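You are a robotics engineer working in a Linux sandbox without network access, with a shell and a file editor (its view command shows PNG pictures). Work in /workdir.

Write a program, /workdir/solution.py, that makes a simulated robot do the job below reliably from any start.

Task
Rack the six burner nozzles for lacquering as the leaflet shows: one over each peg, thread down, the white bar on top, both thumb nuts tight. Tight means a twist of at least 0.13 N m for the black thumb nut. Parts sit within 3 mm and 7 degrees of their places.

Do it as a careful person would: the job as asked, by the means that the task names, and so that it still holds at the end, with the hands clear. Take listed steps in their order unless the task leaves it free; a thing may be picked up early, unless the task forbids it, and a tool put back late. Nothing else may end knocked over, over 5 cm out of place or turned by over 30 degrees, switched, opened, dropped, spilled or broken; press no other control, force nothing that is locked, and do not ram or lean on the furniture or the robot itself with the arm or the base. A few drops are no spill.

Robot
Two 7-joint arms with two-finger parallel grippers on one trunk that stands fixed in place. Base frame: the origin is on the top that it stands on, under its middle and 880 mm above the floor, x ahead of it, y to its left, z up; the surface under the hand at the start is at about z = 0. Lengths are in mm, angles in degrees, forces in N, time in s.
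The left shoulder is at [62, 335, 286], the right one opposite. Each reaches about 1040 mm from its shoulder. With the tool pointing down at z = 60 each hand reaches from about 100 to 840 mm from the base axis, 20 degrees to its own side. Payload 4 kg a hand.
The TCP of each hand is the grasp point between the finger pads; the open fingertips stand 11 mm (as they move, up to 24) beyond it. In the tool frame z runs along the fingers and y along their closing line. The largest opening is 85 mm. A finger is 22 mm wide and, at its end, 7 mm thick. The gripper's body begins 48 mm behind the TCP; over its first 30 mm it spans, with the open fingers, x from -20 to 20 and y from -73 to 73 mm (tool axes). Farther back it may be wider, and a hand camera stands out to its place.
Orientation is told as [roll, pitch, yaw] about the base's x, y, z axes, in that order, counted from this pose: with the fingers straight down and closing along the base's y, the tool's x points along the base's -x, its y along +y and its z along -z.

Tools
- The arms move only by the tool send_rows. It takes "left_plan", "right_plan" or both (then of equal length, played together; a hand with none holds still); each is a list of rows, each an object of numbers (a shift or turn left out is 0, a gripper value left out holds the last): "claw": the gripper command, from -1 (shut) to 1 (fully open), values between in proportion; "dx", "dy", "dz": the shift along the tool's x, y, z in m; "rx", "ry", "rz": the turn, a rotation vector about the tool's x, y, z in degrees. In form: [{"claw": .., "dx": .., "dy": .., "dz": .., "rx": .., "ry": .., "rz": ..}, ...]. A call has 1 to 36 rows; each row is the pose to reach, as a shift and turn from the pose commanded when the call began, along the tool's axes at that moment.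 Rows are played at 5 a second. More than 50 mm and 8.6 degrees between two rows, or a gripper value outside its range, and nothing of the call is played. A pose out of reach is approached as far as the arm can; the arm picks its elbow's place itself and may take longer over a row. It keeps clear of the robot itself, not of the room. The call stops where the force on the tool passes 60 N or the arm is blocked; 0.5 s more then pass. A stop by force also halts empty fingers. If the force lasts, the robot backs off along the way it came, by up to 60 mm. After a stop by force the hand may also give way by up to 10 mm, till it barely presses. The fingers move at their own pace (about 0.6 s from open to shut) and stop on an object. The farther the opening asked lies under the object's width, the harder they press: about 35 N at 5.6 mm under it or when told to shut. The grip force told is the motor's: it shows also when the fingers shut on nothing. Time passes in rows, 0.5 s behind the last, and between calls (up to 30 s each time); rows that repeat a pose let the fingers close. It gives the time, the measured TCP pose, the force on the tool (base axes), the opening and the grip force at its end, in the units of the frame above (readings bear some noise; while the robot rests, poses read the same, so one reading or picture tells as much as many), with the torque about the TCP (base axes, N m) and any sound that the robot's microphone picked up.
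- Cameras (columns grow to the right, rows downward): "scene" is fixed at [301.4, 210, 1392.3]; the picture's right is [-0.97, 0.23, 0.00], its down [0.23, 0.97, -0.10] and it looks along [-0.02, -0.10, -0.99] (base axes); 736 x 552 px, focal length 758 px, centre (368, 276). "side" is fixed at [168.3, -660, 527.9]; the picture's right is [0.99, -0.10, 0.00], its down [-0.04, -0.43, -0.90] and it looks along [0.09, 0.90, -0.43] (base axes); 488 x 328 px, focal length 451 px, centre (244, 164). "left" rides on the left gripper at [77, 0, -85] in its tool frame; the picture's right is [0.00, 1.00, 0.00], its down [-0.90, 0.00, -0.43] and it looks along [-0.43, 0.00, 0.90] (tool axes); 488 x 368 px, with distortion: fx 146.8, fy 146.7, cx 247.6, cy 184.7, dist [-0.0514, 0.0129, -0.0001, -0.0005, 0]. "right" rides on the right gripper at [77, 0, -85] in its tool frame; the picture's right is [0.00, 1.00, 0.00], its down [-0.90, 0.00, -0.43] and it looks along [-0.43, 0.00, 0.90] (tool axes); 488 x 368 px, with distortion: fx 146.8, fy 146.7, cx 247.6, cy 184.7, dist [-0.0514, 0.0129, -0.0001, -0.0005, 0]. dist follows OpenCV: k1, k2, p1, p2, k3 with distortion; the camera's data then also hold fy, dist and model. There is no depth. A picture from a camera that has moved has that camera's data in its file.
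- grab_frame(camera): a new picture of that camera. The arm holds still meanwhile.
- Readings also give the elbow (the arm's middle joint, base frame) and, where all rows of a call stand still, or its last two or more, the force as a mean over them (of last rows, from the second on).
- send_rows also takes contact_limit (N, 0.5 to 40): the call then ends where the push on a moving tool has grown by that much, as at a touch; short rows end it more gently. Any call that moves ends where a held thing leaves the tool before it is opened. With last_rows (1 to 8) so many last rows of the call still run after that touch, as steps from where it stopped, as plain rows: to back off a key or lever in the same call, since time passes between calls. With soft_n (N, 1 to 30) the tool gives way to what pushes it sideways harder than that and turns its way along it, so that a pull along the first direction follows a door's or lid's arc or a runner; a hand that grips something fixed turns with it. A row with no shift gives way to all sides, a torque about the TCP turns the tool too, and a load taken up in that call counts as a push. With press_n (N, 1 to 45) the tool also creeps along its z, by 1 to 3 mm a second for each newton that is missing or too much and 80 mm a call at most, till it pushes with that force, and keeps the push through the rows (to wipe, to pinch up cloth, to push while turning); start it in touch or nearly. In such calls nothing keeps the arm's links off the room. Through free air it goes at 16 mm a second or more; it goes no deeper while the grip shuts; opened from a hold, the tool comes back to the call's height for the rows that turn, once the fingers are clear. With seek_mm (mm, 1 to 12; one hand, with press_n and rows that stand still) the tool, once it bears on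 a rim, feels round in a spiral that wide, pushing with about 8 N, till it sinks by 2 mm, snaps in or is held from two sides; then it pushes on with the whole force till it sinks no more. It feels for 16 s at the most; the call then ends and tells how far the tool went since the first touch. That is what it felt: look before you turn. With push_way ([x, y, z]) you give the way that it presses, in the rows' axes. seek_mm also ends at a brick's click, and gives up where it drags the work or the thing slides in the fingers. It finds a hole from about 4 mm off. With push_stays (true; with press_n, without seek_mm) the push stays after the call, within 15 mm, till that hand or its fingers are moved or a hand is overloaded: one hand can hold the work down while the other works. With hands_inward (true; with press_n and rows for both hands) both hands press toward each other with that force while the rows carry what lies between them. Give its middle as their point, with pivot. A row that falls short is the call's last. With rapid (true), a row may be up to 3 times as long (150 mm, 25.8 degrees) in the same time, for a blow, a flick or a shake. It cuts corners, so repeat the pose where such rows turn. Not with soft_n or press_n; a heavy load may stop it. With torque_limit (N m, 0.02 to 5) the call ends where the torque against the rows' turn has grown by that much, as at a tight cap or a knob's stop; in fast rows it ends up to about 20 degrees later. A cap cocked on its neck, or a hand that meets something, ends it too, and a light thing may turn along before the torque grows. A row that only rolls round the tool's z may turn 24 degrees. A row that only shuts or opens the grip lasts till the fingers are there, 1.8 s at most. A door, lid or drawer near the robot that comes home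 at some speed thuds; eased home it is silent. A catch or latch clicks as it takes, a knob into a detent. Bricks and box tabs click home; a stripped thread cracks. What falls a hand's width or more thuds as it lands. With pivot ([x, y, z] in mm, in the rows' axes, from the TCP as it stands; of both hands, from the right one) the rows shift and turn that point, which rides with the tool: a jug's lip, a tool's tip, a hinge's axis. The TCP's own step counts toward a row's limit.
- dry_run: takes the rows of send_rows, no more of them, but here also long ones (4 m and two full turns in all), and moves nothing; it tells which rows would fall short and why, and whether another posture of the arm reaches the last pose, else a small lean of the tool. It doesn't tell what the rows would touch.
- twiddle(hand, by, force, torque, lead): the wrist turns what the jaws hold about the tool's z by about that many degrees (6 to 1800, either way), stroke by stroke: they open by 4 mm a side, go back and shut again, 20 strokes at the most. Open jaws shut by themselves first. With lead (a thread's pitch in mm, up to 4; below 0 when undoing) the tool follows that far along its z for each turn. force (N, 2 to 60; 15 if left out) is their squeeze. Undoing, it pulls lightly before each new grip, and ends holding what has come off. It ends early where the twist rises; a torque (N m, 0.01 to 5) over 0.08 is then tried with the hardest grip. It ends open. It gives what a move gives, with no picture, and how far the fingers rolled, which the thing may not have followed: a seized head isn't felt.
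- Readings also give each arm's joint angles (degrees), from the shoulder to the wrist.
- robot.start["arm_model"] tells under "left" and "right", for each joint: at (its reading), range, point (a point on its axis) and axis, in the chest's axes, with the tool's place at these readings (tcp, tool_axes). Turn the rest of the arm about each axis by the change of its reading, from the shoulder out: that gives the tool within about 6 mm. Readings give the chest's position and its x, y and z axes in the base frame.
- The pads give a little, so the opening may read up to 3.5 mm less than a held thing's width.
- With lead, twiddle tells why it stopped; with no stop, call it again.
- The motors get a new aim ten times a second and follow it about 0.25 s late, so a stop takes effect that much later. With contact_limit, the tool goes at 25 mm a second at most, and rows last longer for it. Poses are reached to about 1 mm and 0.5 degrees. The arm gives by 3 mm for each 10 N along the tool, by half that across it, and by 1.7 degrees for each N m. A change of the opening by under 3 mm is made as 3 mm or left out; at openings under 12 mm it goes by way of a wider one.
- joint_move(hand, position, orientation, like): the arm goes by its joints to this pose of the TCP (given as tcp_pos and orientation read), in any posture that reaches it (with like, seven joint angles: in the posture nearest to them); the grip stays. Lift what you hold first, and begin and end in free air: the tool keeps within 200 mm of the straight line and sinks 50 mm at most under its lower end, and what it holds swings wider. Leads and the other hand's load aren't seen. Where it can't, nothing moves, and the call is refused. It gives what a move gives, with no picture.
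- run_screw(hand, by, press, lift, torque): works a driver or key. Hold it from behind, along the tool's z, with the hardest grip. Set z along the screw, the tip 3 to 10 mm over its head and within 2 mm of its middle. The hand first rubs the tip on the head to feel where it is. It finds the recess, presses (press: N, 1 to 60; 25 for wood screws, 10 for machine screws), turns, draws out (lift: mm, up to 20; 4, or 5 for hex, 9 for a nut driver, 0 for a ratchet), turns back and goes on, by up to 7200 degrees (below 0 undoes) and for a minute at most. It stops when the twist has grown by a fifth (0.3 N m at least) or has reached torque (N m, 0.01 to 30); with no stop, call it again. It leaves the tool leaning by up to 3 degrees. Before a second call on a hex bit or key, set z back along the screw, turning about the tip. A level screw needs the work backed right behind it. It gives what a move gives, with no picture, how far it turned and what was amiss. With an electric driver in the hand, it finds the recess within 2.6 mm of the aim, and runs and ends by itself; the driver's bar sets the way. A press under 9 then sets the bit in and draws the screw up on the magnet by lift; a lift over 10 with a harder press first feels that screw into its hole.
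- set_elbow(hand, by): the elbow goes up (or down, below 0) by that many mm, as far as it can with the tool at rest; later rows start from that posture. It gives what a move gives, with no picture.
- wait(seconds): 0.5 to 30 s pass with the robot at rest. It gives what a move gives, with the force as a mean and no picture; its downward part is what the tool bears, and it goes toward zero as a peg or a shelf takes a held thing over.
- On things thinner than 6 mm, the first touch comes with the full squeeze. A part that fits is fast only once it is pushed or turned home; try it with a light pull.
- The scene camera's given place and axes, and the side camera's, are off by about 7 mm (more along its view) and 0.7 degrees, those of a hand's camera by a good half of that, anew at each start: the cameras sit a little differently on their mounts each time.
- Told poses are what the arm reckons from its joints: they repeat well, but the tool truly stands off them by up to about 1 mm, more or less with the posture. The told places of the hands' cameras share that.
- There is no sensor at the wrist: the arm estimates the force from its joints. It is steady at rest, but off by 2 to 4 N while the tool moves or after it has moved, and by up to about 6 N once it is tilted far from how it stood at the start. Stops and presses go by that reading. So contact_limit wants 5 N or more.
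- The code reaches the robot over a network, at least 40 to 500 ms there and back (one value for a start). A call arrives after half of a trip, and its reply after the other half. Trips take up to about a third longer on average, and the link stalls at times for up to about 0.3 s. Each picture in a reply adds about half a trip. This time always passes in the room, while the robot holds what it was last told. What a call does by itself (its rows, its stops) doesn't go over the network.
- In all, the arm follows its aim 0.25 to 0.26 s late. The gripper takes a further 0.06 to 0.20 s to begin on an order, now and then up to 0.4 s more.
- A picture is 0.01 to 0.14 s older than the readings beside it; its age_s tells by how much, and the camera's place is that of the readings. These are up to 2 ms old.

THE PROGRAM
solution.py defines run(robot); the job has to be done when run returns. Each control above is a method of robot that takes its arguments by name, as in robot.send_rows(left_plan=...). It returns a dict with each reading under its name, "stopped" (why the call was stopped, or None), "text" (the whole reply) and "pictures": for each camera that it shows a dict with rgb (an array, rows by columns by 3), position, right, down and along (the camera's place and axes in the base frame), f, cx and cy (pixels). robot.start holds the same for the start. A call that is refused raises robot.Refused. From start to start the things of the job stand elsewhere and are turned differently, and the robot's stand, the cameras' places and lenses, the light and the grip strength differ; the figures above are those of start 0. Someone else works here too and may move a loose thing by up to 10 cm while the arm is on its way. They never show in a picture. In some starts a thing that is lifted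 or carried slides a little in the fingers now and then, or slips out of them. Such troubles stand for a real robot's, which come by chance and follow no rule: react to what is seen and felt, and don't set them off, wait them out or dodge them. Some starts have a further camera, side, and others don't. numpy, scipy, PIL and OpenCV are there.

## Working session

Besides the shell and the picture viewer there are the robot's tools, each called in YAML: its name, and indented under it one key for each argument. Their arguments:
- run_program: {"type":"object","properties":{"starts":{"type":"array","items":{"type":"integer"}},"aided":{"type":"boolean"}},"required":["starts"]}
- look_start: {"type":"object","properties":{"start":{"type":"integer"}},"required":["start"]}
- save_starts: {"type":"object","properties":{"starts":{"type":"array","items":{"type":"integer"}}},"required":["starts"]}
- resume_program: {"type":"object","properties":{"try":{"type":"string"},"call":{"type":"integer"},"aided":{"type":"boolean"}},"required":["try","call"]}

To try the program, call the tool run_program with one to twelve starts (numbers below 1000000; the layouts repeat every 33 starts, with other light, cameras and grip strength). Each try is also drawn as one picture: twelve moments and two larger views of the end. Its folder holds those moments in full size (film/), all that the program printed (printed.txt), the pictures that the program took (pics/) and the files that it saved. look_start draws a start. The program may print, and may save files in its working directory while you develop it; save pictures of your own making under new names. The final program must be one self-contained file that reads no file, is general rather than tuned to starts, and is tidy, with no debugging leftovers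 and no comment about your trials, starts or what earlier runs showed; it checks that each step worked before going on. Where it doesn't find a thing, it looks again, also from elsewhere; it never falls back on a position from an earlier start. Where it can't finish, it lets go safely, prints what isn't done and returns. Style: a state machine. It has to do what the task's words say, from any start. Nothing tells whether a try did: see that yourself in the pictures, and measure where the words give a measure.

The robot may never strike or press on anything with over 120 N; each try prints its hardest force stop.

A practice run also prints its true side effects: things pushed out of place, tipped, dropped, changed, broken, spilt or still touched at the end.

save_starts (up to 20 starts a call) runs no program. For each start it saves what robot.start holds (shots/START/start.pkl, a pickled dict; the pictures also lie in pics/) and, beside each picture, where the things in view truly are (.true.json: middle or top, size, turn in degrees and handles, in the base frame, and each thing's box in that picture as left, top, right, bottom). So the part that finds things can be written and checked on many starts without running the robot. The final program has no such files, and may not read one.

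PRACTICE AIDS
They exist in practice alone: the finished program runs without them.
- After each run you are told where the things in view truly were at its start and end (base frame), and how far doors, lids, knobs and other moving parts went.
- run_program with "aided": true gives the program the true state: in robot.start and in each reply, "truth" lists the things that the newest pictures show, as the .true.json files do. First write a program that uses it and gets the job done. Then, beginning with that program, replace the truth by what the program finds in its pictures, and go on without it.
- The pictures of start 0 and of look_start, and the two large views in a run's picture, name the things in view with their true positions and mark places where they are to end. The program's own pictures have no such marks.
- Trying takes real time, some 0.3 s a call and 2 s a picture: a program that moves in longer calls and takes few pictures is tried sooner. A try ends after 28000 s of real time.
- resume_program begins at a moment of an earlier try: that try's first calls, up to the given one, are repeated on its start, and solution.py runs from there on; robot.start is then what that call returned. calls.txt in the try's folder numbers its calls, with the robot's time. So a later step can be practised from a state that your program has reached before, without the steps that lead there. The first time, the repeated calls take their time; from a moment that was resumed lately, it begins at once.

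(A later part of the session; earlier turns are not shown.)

View /workdir/v/q.png

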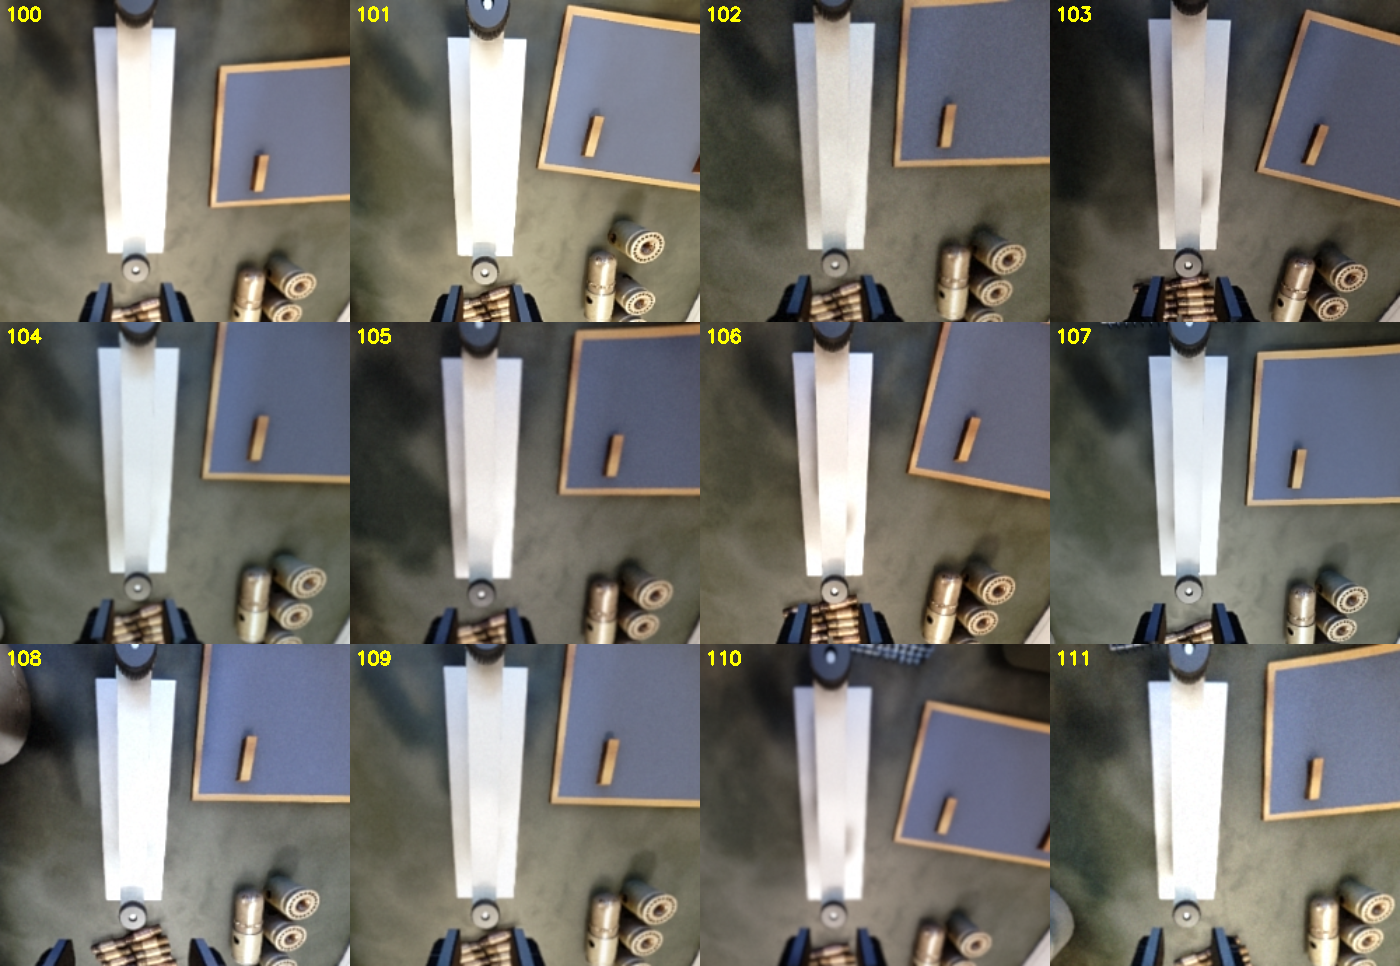

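run_program:
  starts: [112,113,114,115,116,117,118,119,120,121,122]

```text
start 112: the program ran to its end; ended at 1630 s after 884 calls; force stops 0; side effects: none; picture: runs/044_start112/film.png
truly, at the start (base frame, mm): steel lacquering rack middle [263.0, 128.0, 33.0], turned -98.0 degrees; burner nozzle middle [165.0, 100.0, 17.0], turned -42.0 degrees; burner nozzle middle [220.0, 13.0, 17.0], turned 99.0 degrees; burner nozzle middle [472.0, 25.0, 17.0], turned 105.0 degrees; burner nozzle middle [334.0, -66.0, 17.0], turned -95.0 degrees; burner nozzle middle [448.0, -62.0, 17.0], turned -105.0 degrees; burner nozzle middle [346.0, -134.0, 17.0], turned -101.0 degrees; white keeper bar middle [411.0, 99.0, 23.0], turned -8.0 degrees; black thumb nut middle [374.0, 158.0, 17.0], turned 82.0 degrees; black thumb nut middle [463.0, 145.0, 17.0], turned 82.0 degrees; cleaner lid middle [470.0, 345.0, 223.0], turned -98.0 degrees; ultrasonic cleaner middle [470.0, 345.0, 105.0], turned -98.0 degrees; cleaner timer middle [363.0, 288.0, 61.0], turned to 0.0 degrees (shut 0.0, open 270.0); lid middle [481.0, 550.0, 164.0], turned -98.0 degrees; air chamber middle [389.0, -162.0, 21.0], turned -131.0 degrees; air chamber middle [397.0, -119.0, 21.0], turned -43.0 degrees
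truly, at the end (base frame, mm): steel lacquering rack middle [263.0, 127.0, 33.0], turned -98.0 degrees; burner nozzle middle [254.0, 73.0, 28.0], turned -56.0 degrees; burner nozzle middle [258.0, 95.0, 28.0], turned 98.0 degrees; burner nozzle middle [264.0, 138.0, 28.0], turned 103.0 degrees; burner nozzle middle [261.0, 116.0, 28.0], turned -35.0 degrees; burner nozzle middle [267.0, 160.0, 28.0], turned 152.0 degrees; burner nozzle middle [270.0, 181.0, 28.0], turned -135.0 degrees; white keeper bar middle [262.0, 127.0, 48.0], turned 81.0 degrees; black thumb nut middle [274.0, 204.0, 60.0], turned -27.0 degrees; black thumb nut middle [251.0, 50.0, 60.0], turned 40.0 degrees; threaded pipe nipple middle [252.0, -33.0, 6.0], turned -81.0 degrees; threaded pipe nipple middle [258.0, -47.0, 6.0], turned -89.0 degrees; threaded pipe nipple middle [208.0, -43.0, 6.0], turned -85.0 degrees; threaded pipe nipple middle [260.0, -60.0, 6.0], turned -89.0 degrees; threaded pipe nipple middle [212.0, -56.0, 6.0], turned -85.0 degrees; domed cap middle [369.0, -18.0, 15.0], turned -179.0 degrees
truly, parts that move: cleaner timer turns from 0 (shut) to 270 (open) degrees: 0 at the start, 0 to 0 on the way, 0 at the end
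place_nozzle: the held thing left the tool
pick_nozzle: the held thing left the tool
drag_stray: the fingers couldn't take a fallen nozzle
fetch_stray: the held thing left the tool
fetch_stray: the held thing left the tool
pick_bar: the held thing left the tool
Done.

start 113: the program ran to its end; ended at 1014 s after 519 calls; force stops 0; side effects: none; picture: runs/044_start113/film.png
truly, at the start (base frame, mm): steel lacquering rack middle [222.0, 106.0, 33.0], turned -94.0 degrees; burner nozzle middle [306.0, 51.0, 17.0], turned -152.0 degrees; burner nozzle middle [446.0, -7.0, 17.0], turned -82.0 degrees; burner nozzle middle [362.0, 76.0, 17.0], turned 145.0 degrees; burner nozzle middle [464.0, -57.0, 17.0], turned 70.0 degrees; burner nozzle middle [298.0, 6.0, 17.0], turned -114.0 degrees; burner nozzle middle [336.0, -84.0, 17.0], turned -103.0 degrees; white keeper bar middle [387.0, 146.0, 23.0], turned -3.0 degrees; black thumb nut middle [344.0, 201.0, 17.0], turned 87.0 degrees; black thumb nut middle [434.0, 197.0, 17.0], turned 87.0 degrees; cleaner lid middle [421.0, 380.0, 223.0], turned -93.0 degrees; ultrasonic cleaner middle [421.0, 380.0, 105.0], turned -93.0 degrees; cleaner timer middle [320.0, 312.0, 61.0], turned to 0.0 degrees (shut 0.0, open 270.0); air chamber middle [391.0, -132.0, 21.0], turned -126.0 degrees; nozzle rack leaflet middle [589.0, -50.0, 115.0], turned -92.0 degrees; air chamber middle [394.0, -89.0, 21.0], turned -38.0 degrees
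truly, at the end (base frame, mm): steel lacquering rack middle [222.0, 104.0, 33.0], turned -94.0 degrees; burner nozzle middle [218.0, 49.0, 28.0], turned -152.0 degrees; burner nozzle middle [222.0, 114.0, 28.0], turned -82.0 degrees; burner nozzle middle [221.0, 93.0, 28.0], turned 145.0 degrees; burner nozzle middle [223.0, 136.0, 28.0], turned 66.0 degrees; burner nozzle middle [220.0, 71.0, 28.0], turned -114.0 degrees; burner nozzle middle [225.0, 158.0, 28.0], turned -73.0 degrees; white keeper bar middle [221.0, 104.0, 48.0], turned -94.0 degrees; black thumb nut middle [217.0, 26.0, 60.0], turned 70.0 degrees; black thumb nut middle [227.0, 182.0, 60.0], turned -37.0 degrees; threaded pipe nipple middle [241.0, -18.0, 6.0], turned -75.0 degrees; threaded pipe nipple middle [199.0, -33.0, 6.0], turned -79.0 degrees; threaded pipe nipple middle [249.0, -31.0, 6.0], turned -83.0 degrees; threaded pipe nipple middle [203.0, -45.0, 6.0], turned -80.0 degrees; threaded pipe nipple middle [252.0, -44.0, 6.0], turned -83.0 degrees; threaded pipe nipple middle [209.0, -57.0, 6.0], turned -80.0 degrees
truly, parts that move: cleaner timer turns from 0 (shut) to 270 (open) degrees: 0 at the start, 0 to 0 on the way, 0 at the end
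pick_nozzle: the held thing left the tool
Done.

start 114: the program ran to its end; ended at 1441 s after 677 calls; force stops 0; side effects: none; picture: runs/044_start114/film.png
truly, at the start (base frame, mm): steel lacquering rack middle [200.0, 189.0, 33.0], turned -91.0 degrees; burner nozzle middle [267.0, 84.0, 17.0], turned -98.0 degrees; burner nozzle middle [263.0, 126.0, 17.0], turned -171.0 degrees; burner nozzle middle [412.0, 106.0, 17.0], turned -63.0 degrees; burner nozzle middle [430.0, -76.0, 17.0], turned -6.0 degrees; burner nozzle middle [285.0, 35.0, 17.0], turned -76.0 degrees; burner nozzle middle [313.0, 142.0, 17.0], turned -95.0 degrees; white keeper bar middle [346.0, 222.0, 23.0], turned 3.0 degrees; black thumb nut middle [298.0, 273.0, 17.0], turned 93.0 degrees; black thumb nut middle [388.0, 278.0, 17.0], turned 93.0 degrees; cleaner lid middle [355.0, 458.0, 223.0], turned -87.0 degrees; ultrasonic cleaner plug middle [651.0, 515.0, 170.0], turned -87.0 degrees; ultrasonic cleaner middle [355.0, 458.0, 105.0], turned -87.0 degrees; lid middle [324.0, 662.0, 164.0], turned -87.0 degrees; ultrasonic cleaner cord middle [565.0, 513.0, 30.0]; air chamber middle [366.0, 67.0, 21.0], turned -159.0 degrees
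truly, at the end (base frame, mm): steel lacquering rack middle [200.0, 188.0, 33.0], turned -91.0 degrees; burner nozzle middle [200.0, 176.0, 28.0], turned -99.0 degrees; burner nozzle middle [199.0, 133.0, 28.0], turned -172.0 degrees; burner nozzle middle [201.0, 243.0, 28.0], turned -110.0 degrees; burner nozzle middle [201.0, 221.0, 28.0], turned -6.0 degrees; burner nozzle middle [201.0, 199.0, 28.0], turned -76.0 degrees; burner nozzle middle [199.0, 155.0, 28.0], turned -96.0 degrees; white keeper bar middle [200.0, 188.0, 48.0], turned -91.0 degrees; black thumb nut middle [199.0, 110.0, 60.0], turned 45.0 degrees; black thumb nut middle [201.0, 266.0, 60.0], turned -16.0 degrees; threaded pipe nipple middle [218.0, 44.0, 6.0], turned -69.0 degrees; threaded pipe nipple middle [228.0, 31.0, 6.0], turned -77.0 degrees; threaded pipe nipple middle [178.0, 25.0, 6.0], turned -73.0 degrees; threaded pipe nipple middle [232.0, 19.0, 6.0], turned -77.0 degrees; threaded pipe nipple middle [184.0, 13.0, 6.0], turned -74.0 degrees; threaded pipe nipple middle [235.0, 7.0, 6.0], turned -77.0 degrees
truly, parts that move: cleaner timer turns from 0 (shut) to 270 (open) degrees: 0 at the start, 0 to 0 on the way, 0 at the end
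pick_nozzle: the held thing left the tool
fetch_stray: the held thing left the tool
run_nut_down: a pose was out of reach
run_nut_down: a pose was out of reach
run_nut_down: a pose was out of reach
Done.

start 115: the program ran to its end; ended at 851 s after 365 calls; force stops 0; side effects: none; picture: runs/044_start115/film.png
truly, at the start (base frame, mm): steel lacquering rack middle [275.0, 173.0, 33.0], turned -98.0 degrees; burner nozzle middle [487.0, -88.0, 17.0], turned 177.0 degrees; burner nozzle middle [481.0, 48.0, 17.0], turned -118.0 degrees; burner nozzle middle [336.0, 117.0, 17.0], turned -17.0 degrees; burner nozzle middle [188.0, 67.0, 17.0], turned -19.0 degrees; burner nozzle middle [344.0, -49.0, 17.0], turned -98.0 degrees; burner nozzle middle [459.0, -29.0, 17.0], turned -103.0 degrees; white keeper bar middle [420.0, 173.0, 23.0], turned -8.0 degrees; black thumb nut middle [383.0, 231.0, 17.0], turned 82.0 degrees; black thumb nut middle [472.0, 219.0, 17.0], turned 82.0 degrees; cleaner lid middle [474.0, 403.0, 223.0], turned -98.0 degrees; ultrasonic cleaner middle [474.0, 403.0, 105.0], turned -98.0 degrees; cleaner timer middle [368.0, 344.0, 61.0], turned to 0.0 degrees (shut 0.0, open 270.0); air chamber middle [408.0, -62.0, 21.0], turned -43.0 degrees; domed cap middle [358.0, -122.0, 26.0], turned -98.0 degrees; air chamber middle [410.0, -26.0, 21.0], turned -6.0 degrees
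truly, at the end (base frame, mm): steel lacquering rack middle [275.0, 173.0, 33.0], turned -98.0 degrees; burner nozzle middle [283.0, 227.0, 28.0], turned -123.0 degrees; burner nozzle middle [277.0, 183.0, 28.0], turned -119.0 degrees; burner nozzle middle [268.0, 118.0, 28.0], turned -17.0 degrees; burner nozzle middle [271.0, 140.0, 28.0], turned -19.0 degrees; burner nozzle middle [274.0, 162.0, 28.0], turned -98.0 degrees; burner nozzle middle [280.0, 206.0, 28.0], turned -103.0 degrees; white keeper bar middle [275.0, 172.0, 48.0], turned -98.0 degrees; black thumb nut middle [265.0, 95.0, 60.0], turned -7.0 degrees; black thumb nut middle [286.0, 250.0, 60.0], turned -37.0 degrees; threaded pipe nipple middle [261.0, 22.0, 6.0], turned -80.0 degrees; threaded pipe nipple middle [268.0, 7.0, 6.0], turned -88.0 degrees; threaded pipe nipple middle [218.0, 10.0, 6.0], turned -84.0 degrees; threaded pipe nipple middle [270.0, -5.0, 6.0], turned -88.0 degrees; threaded pipe nipple middle [221.0, -2.0, 6.0], turned -84.0 degrees; domed cap middle [378.0, 38.0, 15.0], turned -178.0 degrees
truly, parts that move: cleaner timer turns from 0 (shut) to 270 (open) degrees: 0 at the start, 0 to 0 on the way, 0 at the end
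Done.

start 116: the program ran to its end; ended at 1046 s after 431 calls; force stops 0; side effects: none; picture: runs/044_start116/film.png
truly, at the start (base frame, mm): steel lacquering rack middle [177.0, 341.0, 33.0], turned -81.0 degrees; burner nozzle middle [331.0, 319.0, 17.0], turned 101.0 degrees; burner nozzle middle [296.0, 297.0, 17.0], turned 156.0 degrees; burner nozzle middle [266.0, 250.0, 17.0], turned -60.0 degrees; burner nozzle middle [421.0, 269.0, 17.0], turned -67.0 degrees; burner nozzle middle [258.0, 298.0, 17.0], turned -149.0 degrees; burner nozzle middle [288.0, 213.0, 17.0], turned 148.0 degrees; white keeper bar middle [340.0, 387.0, 23.0], turned 9.0 degrees; black thumb nut middle [287.0, 433.0, 17.0], turned 99.0 degrees; black thumb nut middle [376.0, 447.0, 17.0], turned 99.0 degrees; cleaner lid middle [308.0, 623.0, 223.0], turned -79.0 degrees; ultrasonic cleaner middle [308.0, 623.0, 105.0], turned -79.0 degrees; domed cap middle [376.0, 23.0, 25.0], turned -79.0 degrees; domed cap middle [370.0, 59.0, 25.0], turned -79.0 degrees; domed cap middle [364.0, 89.0, 26.0], turned -79.0 degrees; domed cap middle [374.0, -14.0, 24.0], turned -79.0 degrees
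truly, at the end (base frame, mm): steel lacquering rack middle [179.0, 338.0, 33.0], turned -82.0 degrees; burner nozzle middle [178.0, 349.0, 28.0], turned 115.0 degrees; burner nozzle middle [181.0, 327.0, 28.0], turned 170.0 degrees; burner nozzle middle [184.0, 305.0, 28.0], turned -46.0 degrees; burner nozzle middle [171.0, 392.0, 28.0], turned -53.0 degrees; burner nozzle middle [187.0, 284.0, 28.0], turned -150.0 degrees; burner nozzle middle [174.0, 370.0, 28.0], turned 162.0 degrees; white keeper bar middle [178.0, 338.0, 48.0], turned 98.0 degrees; black thumb nut middle [190.0, 260.0, 60.0], turned 46.0 degrees; black thumb nut middle [168.0, 415.0, 60.0], turned -12.0 degrees; threaded pipe nipple middle [227.0, 194.0, 6.0], turned -62.0 degrees; threaded pipe nipple middle [238.0, 183.0, 6.0], turned -69.0 degrees; threaded pipe nipple middle [190.0, 170.0, 6.0], turned -66.0 degrees; threaded pipe nipple middle [197.0, 159.0, 6.0], turned -66.0 degrees; threaded pipe nipple middle [244.0, 171.0, 6.0], turned -70.0 degrees; threaded pipe nipple middle [205.0, 149.0, 6.0], turned -66.0 degrees
truly, parts that move: clamp lever turns from 0 (shut) to 90 (open) degrees: 0 at the start, 0 to 0 on the way, 0 at the end; cleaner timer turns from 0 (shut) to 270 (open) degrees: 0 at the start, 0 to 0 on the way, 0 at the end
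Done.

start 117: the program ran to its end; ended at 1057 s after 450 calls; force stops 0; side effects: none; picture: runs/044_start117/film.png
truly, at the start (base frame, mm): steel lacquering rack middle [178.0, 289.0, 33.0], turned -76.0 degrees; burner nozzle middle [284.0, 186.0, 17.0], turned -83.0 degrees; burner nozzle middle [293.0, 165.0, 17.0], turned -84.0 degrees; burner nozzle middle [279.0, 262.0, 17.0], turned 32.0 degrees; burner nozzle middle [295.0, 130.0, 17.0], turned -170.0 degrees; burner nozzle middle [331.0, 271.0, 17.0], turned 114.0 degrees; burner nozzle middle [415.0, 185.0, 17.0], turned 149.0 degrees; white keeper bar middle [334.0, 346.0, 23.0], turned 6.0 degrees; black thumb nut middle [284.0, 394.0, 17.0], turned 96.0 degrees; black thumb nut middle [373.0, 403.0, 17.0], turned 96.0 degrees; cleaner lid middle [333.0, 582.0, 223.0], turned -84.0 degrees; ultrasonic cleaner middle [333.0, 582.0, 105.0], turned -84.0 degrees; cleaner timer middle [243.0, 500.0, 61.0], turned to 0.0 degrees (shut 0.0, open 270.0); ultrasonic cleaner plug middle [625.0, 652.0, 170.0], turned -84.0 degrees; ultrasonic cleaner cord middle [540.0, 646.0, 30.0]; lid middle [292.0, 784.0, 164.0], turned -84.0 degrees
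truly, at the end (base frame, mm): steel lacquering rack middle [178.0, 289.0, 33.0], turned -77.0 degrees; burner nozzle middle [185.0, 257.0, 28.0], turned -99.0 degrees; burner nozzle middle [175.0, 299.0, 28.0], turned -118.0 degrees; burner nozzle middle [190.0, 236.0, 28.0], turned 32.0 degrees; burner nozzle middle [170.0, 321.0, 28.0], turned -160.0 degrees; burner nozzle middle [181.0, 278.0, 28.0], turned 114.0 degrees; burner nozzle middle [165.0, 342.0, 28.0], turned 160.0 degrees; white keeper bar middle [177.0, 289.0, 48.0], turned 103.0 degrees; black thumb nut middle [196.0, 213.0, 60.0], turned 53.0 degrees; black thumb nut middle [160.0, 365.0, 60.0], turned -3.0 degrees; threaded pipe nipple middle [215.0, 162.0, 6.0], turned -67.0 degrees; threaded pipe nipple middle [225.0, 149.0, 6.0], turned -74.0 degrees; threaded pipe nipple middle [175.0, 141.0, 6.0], turned -71.0 degrees; threaded pipe nipple middle [230.0, 137.0, 6.0], turned -75.0 degrees; threaded pipe nipple middle [181.0, 129.0, 6.0], turned -71.0 degrees; threaded pipe nipple middle [233.0, 125.0, 6.0], turned -75.0 degrees
truly, parts that move: cleaner timer turns from 0 (shut) to 270 (open) degrees: 0 at the start, 0 to 0 on the way, 0 at the end
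pick_nut: a nut is no longer where it was seen
Done.

start 118: the program ran to its end; ended at 876 s after 375 calls; force stops 0; side effects: none; picture: runs/044_start118/film.png
truly, at the start (base frame, mm): steel lacquering rack middle [244.0, 62.0, 33.0], turned -90.0 degrees; burner nozzle middle [471.0, -49.0, 17.0], turned 104.0 degrees; burner nozzle middle [479.0, -7.0, 17.0], turned -76.0 degrees; burner nozzle middle [435.0, 11.0, 17.0], turned -57.0 degrees; burner nozzle middle [316.0, 7.0, 17.0], turned 156.0 degrees; burner nozzle middle [476.0, -128.0, 17.0], turned -77.0 degrees; burner nozzle middle [357.0, 10.0, 17.0], turned 104.0 degrees; white keeper bar middle [412.0, 87.0, 23.0], turned -6.0 degrees; black thumb nut middle [373.0, 144.0, 17.0], turned 84.0 degrees; black thumb nut middle [462.0, 135.0, 17.0], turned 84.0 degrees; cleaner lid middle [458.0, 319.0, 223.0], turned -96.0 degrees; air chamber middle [408.0, -148.0, 21.0], turned -41.0 degrees; air chamber middle [409.0, -112.0, 21.0], turned -4.0 degrees; air chamber middle [403.0, -191.0, 21.0], turned -129.0 degrees; air chamber middle [408.0, -69.0, 21.0], turned -168.0 degrees; domed cap middle [360.0, -210.0, 26.0], turned -96.0 degrees
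truly, at the end (base frame, mm): steel lacquering rack middle [244.0, 61.0, 33.0], turned -90.0 degrees; burner nozzle middle [244.0, 94.0, 28.0], turned 104.0 degrees; burner nozzle middle [244.0, 72.0, 28.0], turned -77.0 degrees; burner nozzle middle [243.0, 50.0, 28.0], turned -57.0 degrees; burner nozzle middle [244.0, 6.0, 28.0], turned 156.0 degrees; burner nozzle middle [244.0, 116.0, 28.0], turned -78.0 degrees; burner nozzle middle [244.0, 28.0, 28.0], turned 104.0 degrees; white keeper bar middle [243.0, 61.0, 48.0], turned -90.0 degrees; black thumb nut middle [244.0, 139.0, 60.0], turned -26.0 degrees; black thumb nut middle [244.0, -17.0, 60.0], turned 62.0 degrees; threaded pipe nipple middle [259.0, -70.0, 6.0], turned -78.0 degrees; threaded pipe nipple middle [266.0, -84.0, 6.0], turned -86.0 degrees; threaded pipe nipple middle [216.0, -82.0, 6.0], turned -82.0 degrees; threaded pipe nipple middle [269.0, -96.0, 6.0], turned -86.0 degrees; threaded pipe nipple middle [220.0, -95.0, 6.0], turned -82.0 degrees; threaded pipe nipple middle [225.0, -107.0, 6.0], turned -82.0 degrees
truly, parts that move: cleaner timer turns from 0 (shut) to 270 (open) degrees: 0 at the start, 0 to 0 on the way, 0 at the end
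Done.

start 119: the program ran to its end; ended at 874 s after 364 calls; force stops 0; side effects: none; picture: runs/044_start119/film.png
truly, at the start (base frame, mm): steel lacquering rack middle [248.0, 123.0, 33.0], turned -92.0 degrees; burner nozzle middle [295.0, 4.0, 17.0], turned 90.0 degrees; burner nozzle middle [321.0, -33.0, 17.0], turned 143.0 degrees; burner nozzle middle [466.0, -107.0, 17.0], turned 37.0 degrees; burner nozzle middle [339.0, 55.0, 17.0], turned 128.0 degrees; burner nozzle middle [195.0, -18.0, 17.0], turned 16.0 degrees; burner nozzle middle [455.0, 55.0, 17.0], turned 107.0 degrees; white keeper bar middle [396.0, 121.0, 23.0], turned 0.0 degrees; black thumb nut middle [351.0, 174.0, 17.0], turned 90.0 degrees; black thumb nut middle [441.0, 175.0, 17.0], turned 90.0 degrees; cleaner lid middle [429.0, 362.0, 223.0], turned -91.0 degrees; 17 mm spanner middle [686.0, -49.0, 408.0], turned 166.0 degrees; lid middle [413.0, 567.0, 164.0], turned -91.0 degrees; ultrasonic cleaner plug middle [728.0, 395.0, 170.0], turned -91.0 degrees; nozzle rack leaflet middle [602.0, -21.0, 115.0], turned -91.0 degrees; ultrasonic cleaner middle [429.0, 362.0, 105.0], turned -91.0 degrees
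truly, at the end (base frame, mm): steel lacquering rack middle [248.0, 123.0, 33.0], turned -92.0 degrees; burner nozzle middle [247.0, 90.0, 28.0], turned 89.0 degrees; burner nozzle middle [249.0, 134.0, 28.0], turned 142.0 degrees; burner nozzle middle [250.0, 178.0, 28.0], turned 37.0 degrees; burner nozzle middle [246.0, 68.0, 28.0], turned 128.0 degrees; burner nozzle middle [248.0, 112.0, 28.0], turned 16.0 degrees; burner nozzle middle [249.0, 156.0, 28.0], turned 107.0 degrees; white keeper bar middle [248.0, 123.0, 48.0], turned -92.0 degrees; black thumb nut middle [245.0, 45.0, 60.0], turned 35.0 degrees; black thumb nut middle [252.0, 201.0, 60.0], turned -28.0 degrees; threaded pipe nipple middle [259.0, -40.0, 6.0], turned -74.0 degrees; threaded pipe nipple middle [267.0, -54.0, 6.0], turned -82.0 degrees; threaded pipe nipple middle [217.0, -56.0, 6.0], turned -78.0 degrees; threaded pipe nipple middle [271.0, -66.0, 6.0], turned -82.0 degrees; threaded pipe nipple middle [222.0, -68.0, 6.0], turned -78.0 degrees; domed cap middle [374.0, -11.0, 15.0], turned -172.0 degrees
truly, parts that move: cleaner timer turns from 0 (shut) to 270 (open) degrees: 0 at the start, 0 to 0 on the way, 0 at the end
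Done.

start 120: the program ran to its end; ended at 854 s after 362 calls; force stops 0; side effects: none; picture: runs/044_start120/film.png
truly, at the start (base frame, mm): steel lacquering rack middle [239.0, 139.0, 33.0], turned -82.0 degrees; burner nozzle middle [336.0, 37.0, 17.0], turned 0.0 degrees; burner nozzle middle [177.0, 121.0, 17.0], turned -109.0 degrees; burner nozzle middle [316.0, 73.0, 17.0], turned -147.0 degrees; burner nozzle middle [414.0, 118.0, 17.0], turned 97.0 degrees; burner nozzle middle [307.0, 116.0, 17.0], turned 116.0 degrees; burner nozzle middle [364.0, -53.0, 17.0], turned -74.0 degrees; white keeper bar middle [385.0, 189.0, 23.0], turned 8.0 degrees; black thumb nut middle [334.0, 235.0, 17.0], turned 98.0 degrees; black thumb nut middle [423.0, 247.0, 17.0], turned 98.0 degrees; cleaner lid middle [377.0, 425.0, 223.0], turned -82.0 degrees; ultrasonic cleaner middle [377.0, 425.0, 105.0], turned -82.0 degrees; lid middle [330.0, 625.0, 164.0], turned -82.0 degrees; cleaner timer middle [290.0, 340.0, 61.0], turned to 0.0 degrees (shut 0.0, open 270.0); air chamber middle [428.0, -5.0, 21.0], turned 10.0 degrees; air chamber middle [435.0, -41.0, 21.0], turned -27.0 degrees
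truly, at the end (base frame, mm): steel lacquering rack middle [239.0, 137.0, 33.0], turned -83.0 degrees; burner nozzle middle [237.0, 148.0, 28.0], turned 0.0 degrees; burner nozzle middle [245.0, 82.0, 28.0], turned -110.0 degrees; burner nozzle middle [240.0, 126.0, 28.0], turned -148.0 degrees; burner nozzle middle [234.0, 169.0, 28.0], turned 97.0 degrees; burner nozzle middle [243.0, 104.0, 28.0], turned 116.0 degrees; burner nozzle middle [231.0, 191.0, 28.0], turned -75.0 degrees; white keeper bar middle [238.0, 137.0, 48.0], turned -83.0 degrees; black thumb nut middle [229.0, 214.0, 60.0], turned -13.0 degrees; black thumb nut middle [249.0, 60.0, 60.0], turned 42.0 degrees; threaded pipe nipple middle [272.0, 1.0, 6.0], turned -65.0 degrees; threaded pipe nipple middle [282.0, -11.0, 6.0], turned -73.0 degrees; threaded pipe nipple middle [233.0, -21.0, 6.0], turned -69.0 degrees; threaded pipe nipple middle [287.0, -23.0, 6.0], turned -73.0 degrees; threaded pipe nipple middle [239.0, -32.0, 6.0], turned -69.0 degrees; threaded pipe nipple middle [247.0, -43.0, 6.0], turned -69.0 degrees
truly, parts that move: cleaner timer turns from 0 (shut) to 270 (open) degrees: 0 at the start, 0 to 0 on the way, 0 at the end
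Done.

start 121: the program ran to its end; ended at 868 s after 363 calls; force stops 0; side effects: none; picture: runs/044_start121/film.png
truly, at the start (base frame, mm): steel lacquering rack middle [214.0, 164.0, 33.0], turned -86.0 degrees; burner nozzle middle [333.0, 123.0, 17.0], turned -105.0 degrees; burner nozzle middle [465.0, 123.0, 17.0], turned -48.0 degrees; burner nozzle middle [185.0, 44.0, 17.0], turned 83.0 degrees; burner nozzle middle [287.0, 76.0, 17.0], turned -116.0 degrees; burner nozzle middle [152.0, 103.0, 17.0], turned -45.0 degrees; burner nozzle middle [276.0, 116.0, 17.0], turned 137.0 degrees; white keeper bar middle [364.0, 189.0, 23.0], turned 3.0 degrees; black thumb nut middle [317.0, 240.0, 17.0], turned 93.0 degrees; black thumb nut middle [406.0, 244.0, 17.0], turned 93.0 degrees; cleaner lid middle [372.0, 439.0, 223.0], turned -86.0 degrees; lid middle [339.0, 642.0, 164.0], turned -86.0 degrees; air chamber middle [392.0, 6.0, 21.0], turned 6.0 degrees; air chamber middle [396.0, -30.0, 21.0], turned -31.0 degrees; air chamber middle [384.0, 48.0, 21.0], turned -158.0 degrees; air chamber middle [357.0, 23.0, 15.0], turned -167.0 degrees
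truly, at the end (base frame, mm): steel lacquering rack middle [213.0, 164.0, 33.0], turned -87.0 degrees; burner nozzle middle [211.0, 196.0, 28.0], turned -107.0 degrees; burner nozzle middle [209.0, 218.0, 28.0], turned -93.0 degrees; burner nozzle middle [212.0, 175.0, 28.0], turned 83.0 degrees; burner nozzle middle [213.0, 152.0, 28.0], turned -116.0 degrees; burner nozzle middle [216.0, 109.0, 28.0], turned 137.0 degrees; white keeper bar middle [212.0, 164.0, 48.0], turned -87.0 degrees; black thumb nut middle [208.0, 242.0, 60.0], turned -7.0 degrees; black thumb nut middle [217.0, 86.0, 60.0], turned 43.0 degrees; threaded pipe nipple middle [236.0, 24.0, 6.0], turned -69.0 degrees; threaded pipe nipple middle [246.0, 12.0, 6.0], turned -77.0 degrees; threaded pipe nipple middle [196.0, 5.0, 6.0], turned -73.0 degrees; threaded pipe nipple middle [251.0, -1.0, 6.0], turned -77.0 degrees; threaded pipe nipple middle [202.0, -7.0, 6.0], turned -73.0 degrees; threaded pipe nipple middle [253.0, -13.0, 6.0], turned -77.0 degrees; threaded pipe nipple middle [209.0, -18.0, 6.0], turned -73.0 degrees
truly, parts that move: cleaner timer turns from 0 (shut) to 270 (open) degrees: 0 at the start, 0 to 0 on the way, 0 at the end
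Done.

start 122: the program ran to its end; ended at 864 s after 364 calls; force stops 0; side effects: none; picture: runs/044_start122/film.png
truly, at the start (base frame, mm): steel lacquering rack middle [231.0, 116.0, 33.0], turned -84.0 degrees; burner nozzle middle [382.0, 98.0, 17.0], turned -130.0 degrees; burner nozzle middle [433.0, 91.0, 17.0], turned 36.0 degrees; burner nozzle middle [302.0, 90.0, 17.0], turned -129.0 degrees; burner nozzle middle [476.0, 55.0, 17.0], turned -57.0 degrees; burner nozzle middle [315.0, 37.0, 17.0], turned -74.0 degrees; burner nozzle middle [177.0, 137.0, 17.0], turned -168.0 degrees; white keeper bar middle [380.0, 161.0, 23.0], turned 6.0 degrees; black thumb nut middle [330.0, 209.0, 17.0], turned 96.0 degrees; black thumb nut middle [420.0, 218.0, 17.0], turned 96.0 degrees; cleaner lid middle [380.0, 397.0, 223.0], turned -84.0 degrees; ultrasonic cleaner plug middle [673.0, 465.0, 170.0], turned -84.0 degrees; ultrasonic cleaner middle [380.0, 397.0, 105.0], turned -84.0 degrees; ultrasonic cleaner cord middle [587.0, 460.0, 30.0]; lid middle [340.0, 599.0, 164.0], turned -84.0 degrees; bottle of cleaning concentrate middle [340.0, 599.0, 84.0], turned -84.0 degrees
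truly, at the end (base frame, mm): steel lacquering rack middle [232.0, 116.0, 33.0], turned -85.0 degrees; burner nozzle middle [231.0, 127.0, 28.0], turned -130.0 degrees; burner nozzle middle [229.0, 148.0, 28.0], turned 36.0 degrees; burner nozzle middle [235.0, 83.0, 28.0], turned -130.0 degrees; burner nozzle middle [227.0, 170.0, 28.0], turned -58.0 degrees; burner nozzle middle [233.0, 105.0, 28.0], turned -74.0 degrees; burner nozzle middle [237.0, 61.0, 28.0], turned -108.0 degrees; white keeper bar middle [232.0, 115.0, 48.0], turned -85.0 degrees; black thumb nut middle [225.0, 193.0, 60.0], turned -11.0 degrees; black thumb nut middle [239.0, 38.0, 60.0], turned 32.0 degrees; threaded pipe nipple middle [259.0, -22.0, 6.0], turned -67.0 degrees; threaded pipe nipple middle [269.0, -35.0, 6.0], turned -75.0 degrees; threaded pipe nipple middle [220.0, -43.0, 6.0], turned -71.0 degrees; threaded pipe nipple middle [274.0, -47.0, 6.0], turned -75.0 degrees; threaded pipe nipple middle [226.0, -55.0, 6.0], turned -71.0 degrees; threaded pipe nipple middle [278.0, -59.0, 6.0], turned -75.0 degrees
truly, parts that move: cleaner timer turns from 0 (shut) to 270 (open) degrees: 0 at the start, 0 to 0 on the way, 0 at the end
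Done.
```

```bash
cd /workdir; sed -i 's/\[-24:\]/[-28:]/' q7.py; python q7.py 44 112:263,127,-98 113:222,104,-94 114:200,188,-91 121:213,164,-87; awk '{print $1,$2,$4,$5,$6,$7,$8,$9}' runs/044_start114/calls.txt | sed -n '440,677p' | awk '{printf "%s:%d:%s ", $1,$2,substr($3,1,2)}' | fold -w 200; head -3 runs/044_start114/calls.txt
```

```text
440:585:se 441:586:se 442:588:se 443:589:se 444:590:gr 445:591:se 446:591:dr 447:595:se 448:596:se 449:599:se 450:599:gr 451:602:se 452:605:se 453:606:se 454:607:se 455:607:dr 456:609:se 457:610:gr 45
8:610:dr 459:613:se 460:615:se 461:616:se 462:618:se 463:626:tw 464:630:se 465:638:tw 466:642:se 467:650:tw 468:654:se 469:663:tw 470:667:se 471:675:tw 472:679:se 473:687:tw 474:691:se 475:700:tw 476:
704:se 477:712:tw 478:716:se 479:724:tw 480:728:se 481:736:tw 482:740:se 483:748:tw 484:752:se 485:761:tw 486:765:se 487:773:tw 488:777:se 489:785:tw 490:789:se 491:797:tw 492:801:se 493:810:tw 494:81
4:se 495:822:tw 496:826:se 497:832:tw 498:835:se 499:836:se 500:836:dr 501:839:se 502:839:gr 503:840:dr 504:842:se 505:842:gr 506:842:dr 507:844:se 508:846:se 509:846:gr 510:847:se 511:849:se 512:850:
se 513:851:se 514:852:se 515:854:se 516:855:se 517:857:se 518:857:gr 519:858:se 520:859:dr 521:862:se 522:864:se 523:867:se 524:867:gr 525:869:se 526:872:se 527:874:se 528:875:se 529:875:dr 530:877:se
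 531:877:gr 532:878:dr 533:881:se 534:883:se 535:885:se 536:886:se 537:895:tw 538:897:se 539:898:se 540:900:se 541:900:dr 542:902:se 543:903:gr 544:903:dr 545:907:se 546:909:se 547:910:se 548:912:se 5
49:920:tw 550:924:se 551:945:tw 552:946:se 553:955:tw 554:959:se 555:968:tw 556:971:se 557:972:se 558:973:se 559:973:dr 560:976:se 561:976:gr 562:976:dr 563:980:se 564:982:se 565:983:se 566:985:se 567
:993:tw 568:997:se 569:998:se 570:1000:se 571:1000:dr 572:1003:se 573:1003:gr 574:1003:dr 575:1004:dr 576:1004:dr 577:1004:dr 578:1005:dr 579:1005:dr 580:1005:dr 581:1009:se 582:1011:se 583:1012:se 58
4:1013:se 585:1030:tw 586:1031:se 587:1048:tw 588:1049:se 589:1066:tw 590:1067:se 591:1083:tw 592:1084:se 593:1101:tw 594:1102:se 595:1119:tw 596:1120:se 597:1137:tw 598:1138:se 599:1155:tw 600:1156:s
e 601:1172:tw 602:1174:se 603:1190:tw 604:1192:se 605:1208:tw 606:1210:se 607:1216:tw 608:1219:se 609:1220:se 610:1220:dr 611:1224:se 612:1224:gr 613:1225:dr 614:1228:se 615:1230:se 616:1232:se 617:12
33:se 618:1241:tw 619:1245:se 620:1257:tw 621:1259:se 622:1265:tw 623:1267:se 624:1273:tw 625:1274:se 626:1275:se 627:1276:dr 628:1279:se 629:1280:gr 630:1280:dr 631:1283:se 632:1285:se 633:1286:se 63
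4:1288:se 635:1299:tw 636:1303:se 637:1315:tw 638:1316:se 639:1328:tw 640:1329:se 641:1341:tw 642:1342:se 643:1344:se 644:1344:dr 645:1347:se 646:1347:gr 647:1348:dr 648:1351:se 649:1354:se 650:1355:s
e 651:1356:se 652:1368:tw 653:1369:se 654:1375:tw 655:1377:se 656:1383:tw 657:1384:se 658:1385:se 659:1386:dr 660:1389:se 661:1390:gr 662:1390:dr 663:1393:se 664:1395:se 665:1396:se 666:1398:se 667:14
09:tw 668:1411:se 669:1425:tw 670:1426:se 671:1432:tw 672:1434:se 673:1435:se 674:1435:dr 675:1438:se 676:1438:gr 677:1440:se 1 1.2 s wait
2 2.5 s wait
3 6.2 s send_rows
```

View /workdir/v/q.png

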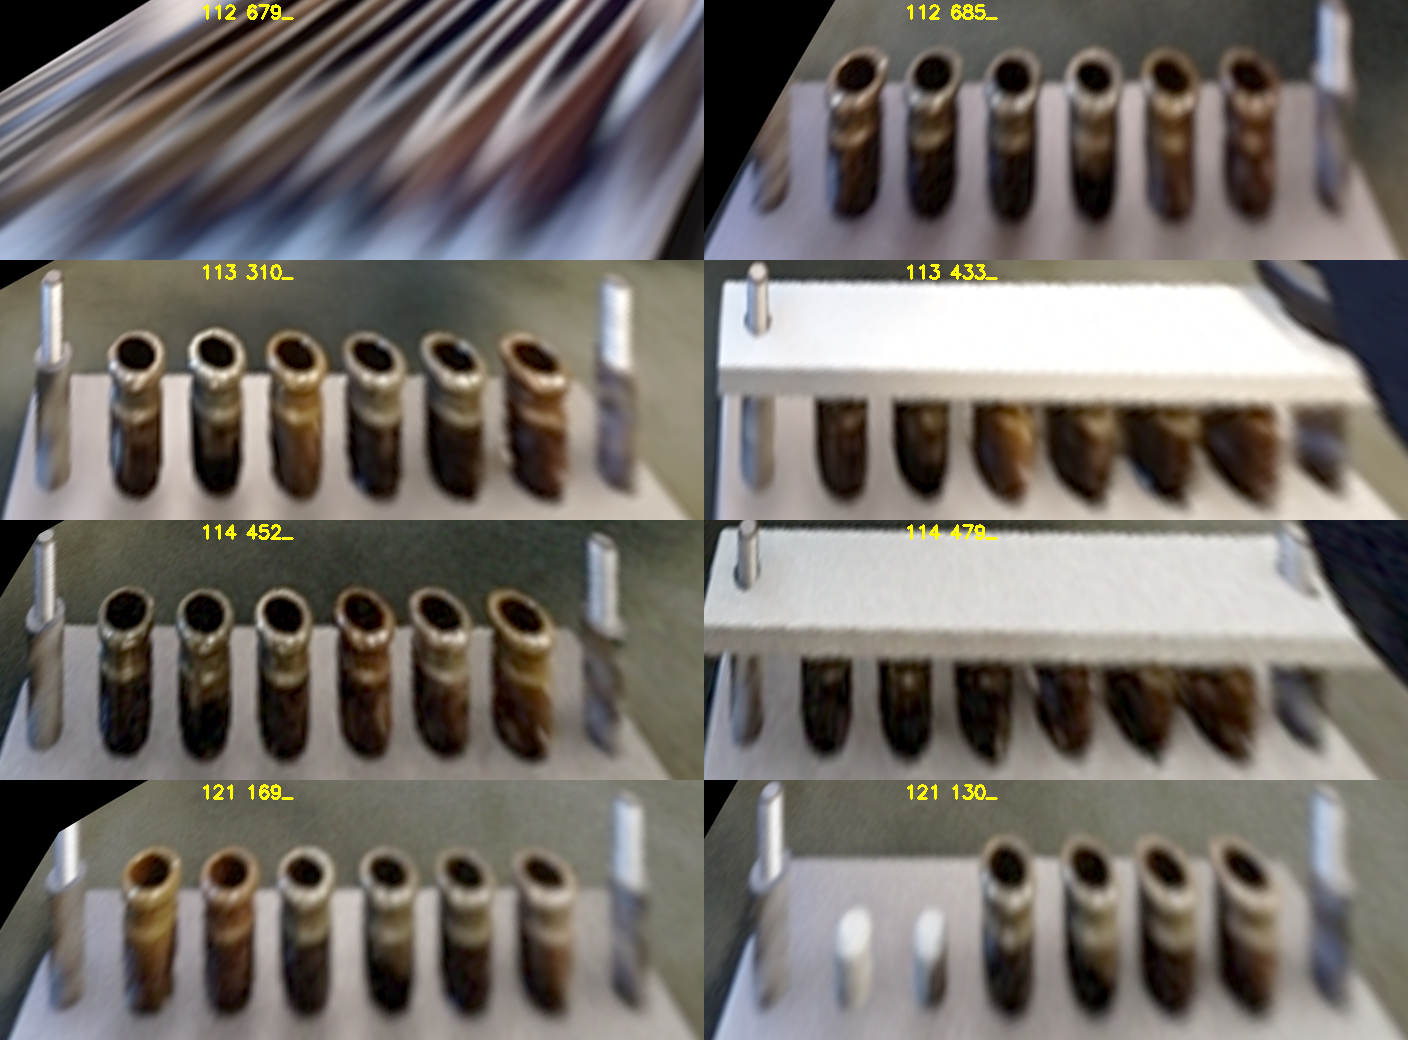

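```bash
cd /workdir && cmp solution.py solution_043.py && cat > solution.py <<'E'
def run(robot):
    r = robot.start
    print({k: r[k] for k in r if k.startswith('right_') or k in ('stopped', 'left_elbow', 'left_tcp_pos', 'left_joint angles')})
    print([l for l in r['text'].split('\n') if 'reach' in l or 'short' in l or 'joint' in l and 'angles' not in l][:4])
    print(r['text'][:500])
E
```

```text
(no output)
```

resume_program:
  try: "044_start114"
  call: 538

```text
start 114: the program ran to its end; ended at 898 s after 0 calls; force stops 0; side effects: none; picture: runs/045_start114/film.png
truly, at the start (base frame, mm): steel lacquering rack middle [200.0, 189.0, 33.0], turned -91.0 degrees; burner nozzle middle [267.0, 84.0, 17.0], turned -98.0 degrees; burner nozzle middle [263.0, 126.0, 17.0], turned -171.0 degrees; burner nozzle middle [412.0, 106.0, 17.0], turned -63.0 degrees; burner nozzle middle [430.0, -76.0, 17.0], turned -6.0 degrees; burner nozzle middle [285.0, 35.0, 17.0], turned -76.0 degrees; burner nozzle middle [313.0, 142.0, 17.0], turned -95.0 degrees; white keeper bar middle [346.0, 222.0, 23.0], turned 3.0 degrees; black thumb nut middle [298.0, 273.0, 17.0], turned 93.0 degrees; black thumb nut middle [388.0, 278.0, 17.0], turned 93.0 degrees; cleaner lid middle [355.0, 458.0, 223.0], turned -87.0 degrees; ultrasonic cleaner plug middle [651.0, 515.0, 170.0], turned -87.0 degrees; ultrasonic cleaner middle [355.0, 458.0, 105.0], turned -87.0 degrees; lid middle [324.0, 662.0, 164.0], turned -87.0 degrees; ultrasonic cleaner cord middle [565.0, 513.0, 30.0]; air chamber middle [366.0, 67.0, 21.0], turned -159.0 degrees
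truly, at the end (base frame, mm): steel lacquering rack middle [200.0, 188.0, 33.0], turned -91.0 degrees; burner nozzle middle [200.0, 176.0, 28.0], turned -98.0 degrees; burner nozzle middle [200.0, 133.0, 28.0], turned -172.0 degrees; burner nozzle middle [200.0, 243.0, 28.0], turned -110.0 degrees; burner nozzle middle [201.0, 221.0, 28.0], turned -6.0 degrees; burner nozzle middle [201.0, 199.0, 28.0], turned -76.0 degrees; burner nozzle middle [199.0, 155.0, 28.0], turned -95.0 degrees; white keeper bar middle [200.0, 188.0, 49.0], turned -90.0 degrees; black thumb nut middle [199.0, 110.0, 61.0], turned 161.0 degrees; black thumb nut middle [201.0, 266.0, 66.0], turned -29.0 degrees; cleaner timer middle [262.0, 381.0, 61.0], turned to 0.0 degrees (shut 0.0, open 270.0); wire basket middle [180.0, 408.0, 47.0], turned -87.0 degrees; nozzle rack parts board middle [345.0, 247.0, 10.0], turned 3.0 degrees; domed cap middle [330.0, 83.0, 15.0], turned -167.0 degrees; air chamber middle [363.0, 105.0, 21.0], turned -79.0 degrees; threaded pipe nipple middle [218.0, 44.0, 6.0], turned -69.0 degrees
truly, parts that move: cleaner timer turns from 0 (shut) to 270 (open) degrees: 0 at the start, 0 to 0 on the way, 0 at the end
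{'stopped': None, 'left_tcp_pos': [149.7, 720.0, 399.7], 'left_joint angles': [-56.3, 12.1, 27.6, 76.9, -5.7, 92.5, -136.6], 'left_elbow': [105.1, 409.0, 696.9], 'right_tcp_pos': [200.2, 266.1, 88.2], 'right_orientation': [0.1, -0.1, -35.2], 'right_force': [0.7, -0.4, 0.2], 'right_moment': [-0.05, 0.23, -0.08], 'right_gripper_width': 29.6, 'right_grasp_force': 0.0, 'right_joint angles': [65.6, 55.1, -24.8, 64.4, 22.5, 64.9, 54.5], 'right_elbow': [207.0, -19.9, 529.1]}
["right hand out of reach, approached as far as the arm can: row 10 (row 10: the arm would meet the robot's body; short by 0.0 mm and 10.0 degrees)", "right joints allow a turn about the tool's z of: [270.0, -140.0]"]
clock: 897.9
left_tcp_pos: [149.7, 720.0, 399.7]
left_orientation: [-0.1, 0.0, 39.8]
left_force: [-0.5, 1.3, -0.1]
left_moment: [-0.21, -0.02, -0.16]
left_gripper_width: 85.1
left_grasp_force: 0.2
left_joint angles: [-56.3, 12.1, 27.6, 76.9, -5.7, 92.5, -136.6]
left_elbow: [105.1, 409.0, 696.9]
right_tcp_pos: [200.2, 266.1, 88.2]
right_orientation: [0.1, -0.1, -35.2]
right_force: [0.7, -0.4, 0.2]
right_moment: [-0.05, 0.23, -0.08]
right_gripper_width: 29.6
right_grasp_force: 0.0
right_joint angl
```

```bash
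cd /workdir && cp solution_043.py solution.py
```

```text
(no output)
```

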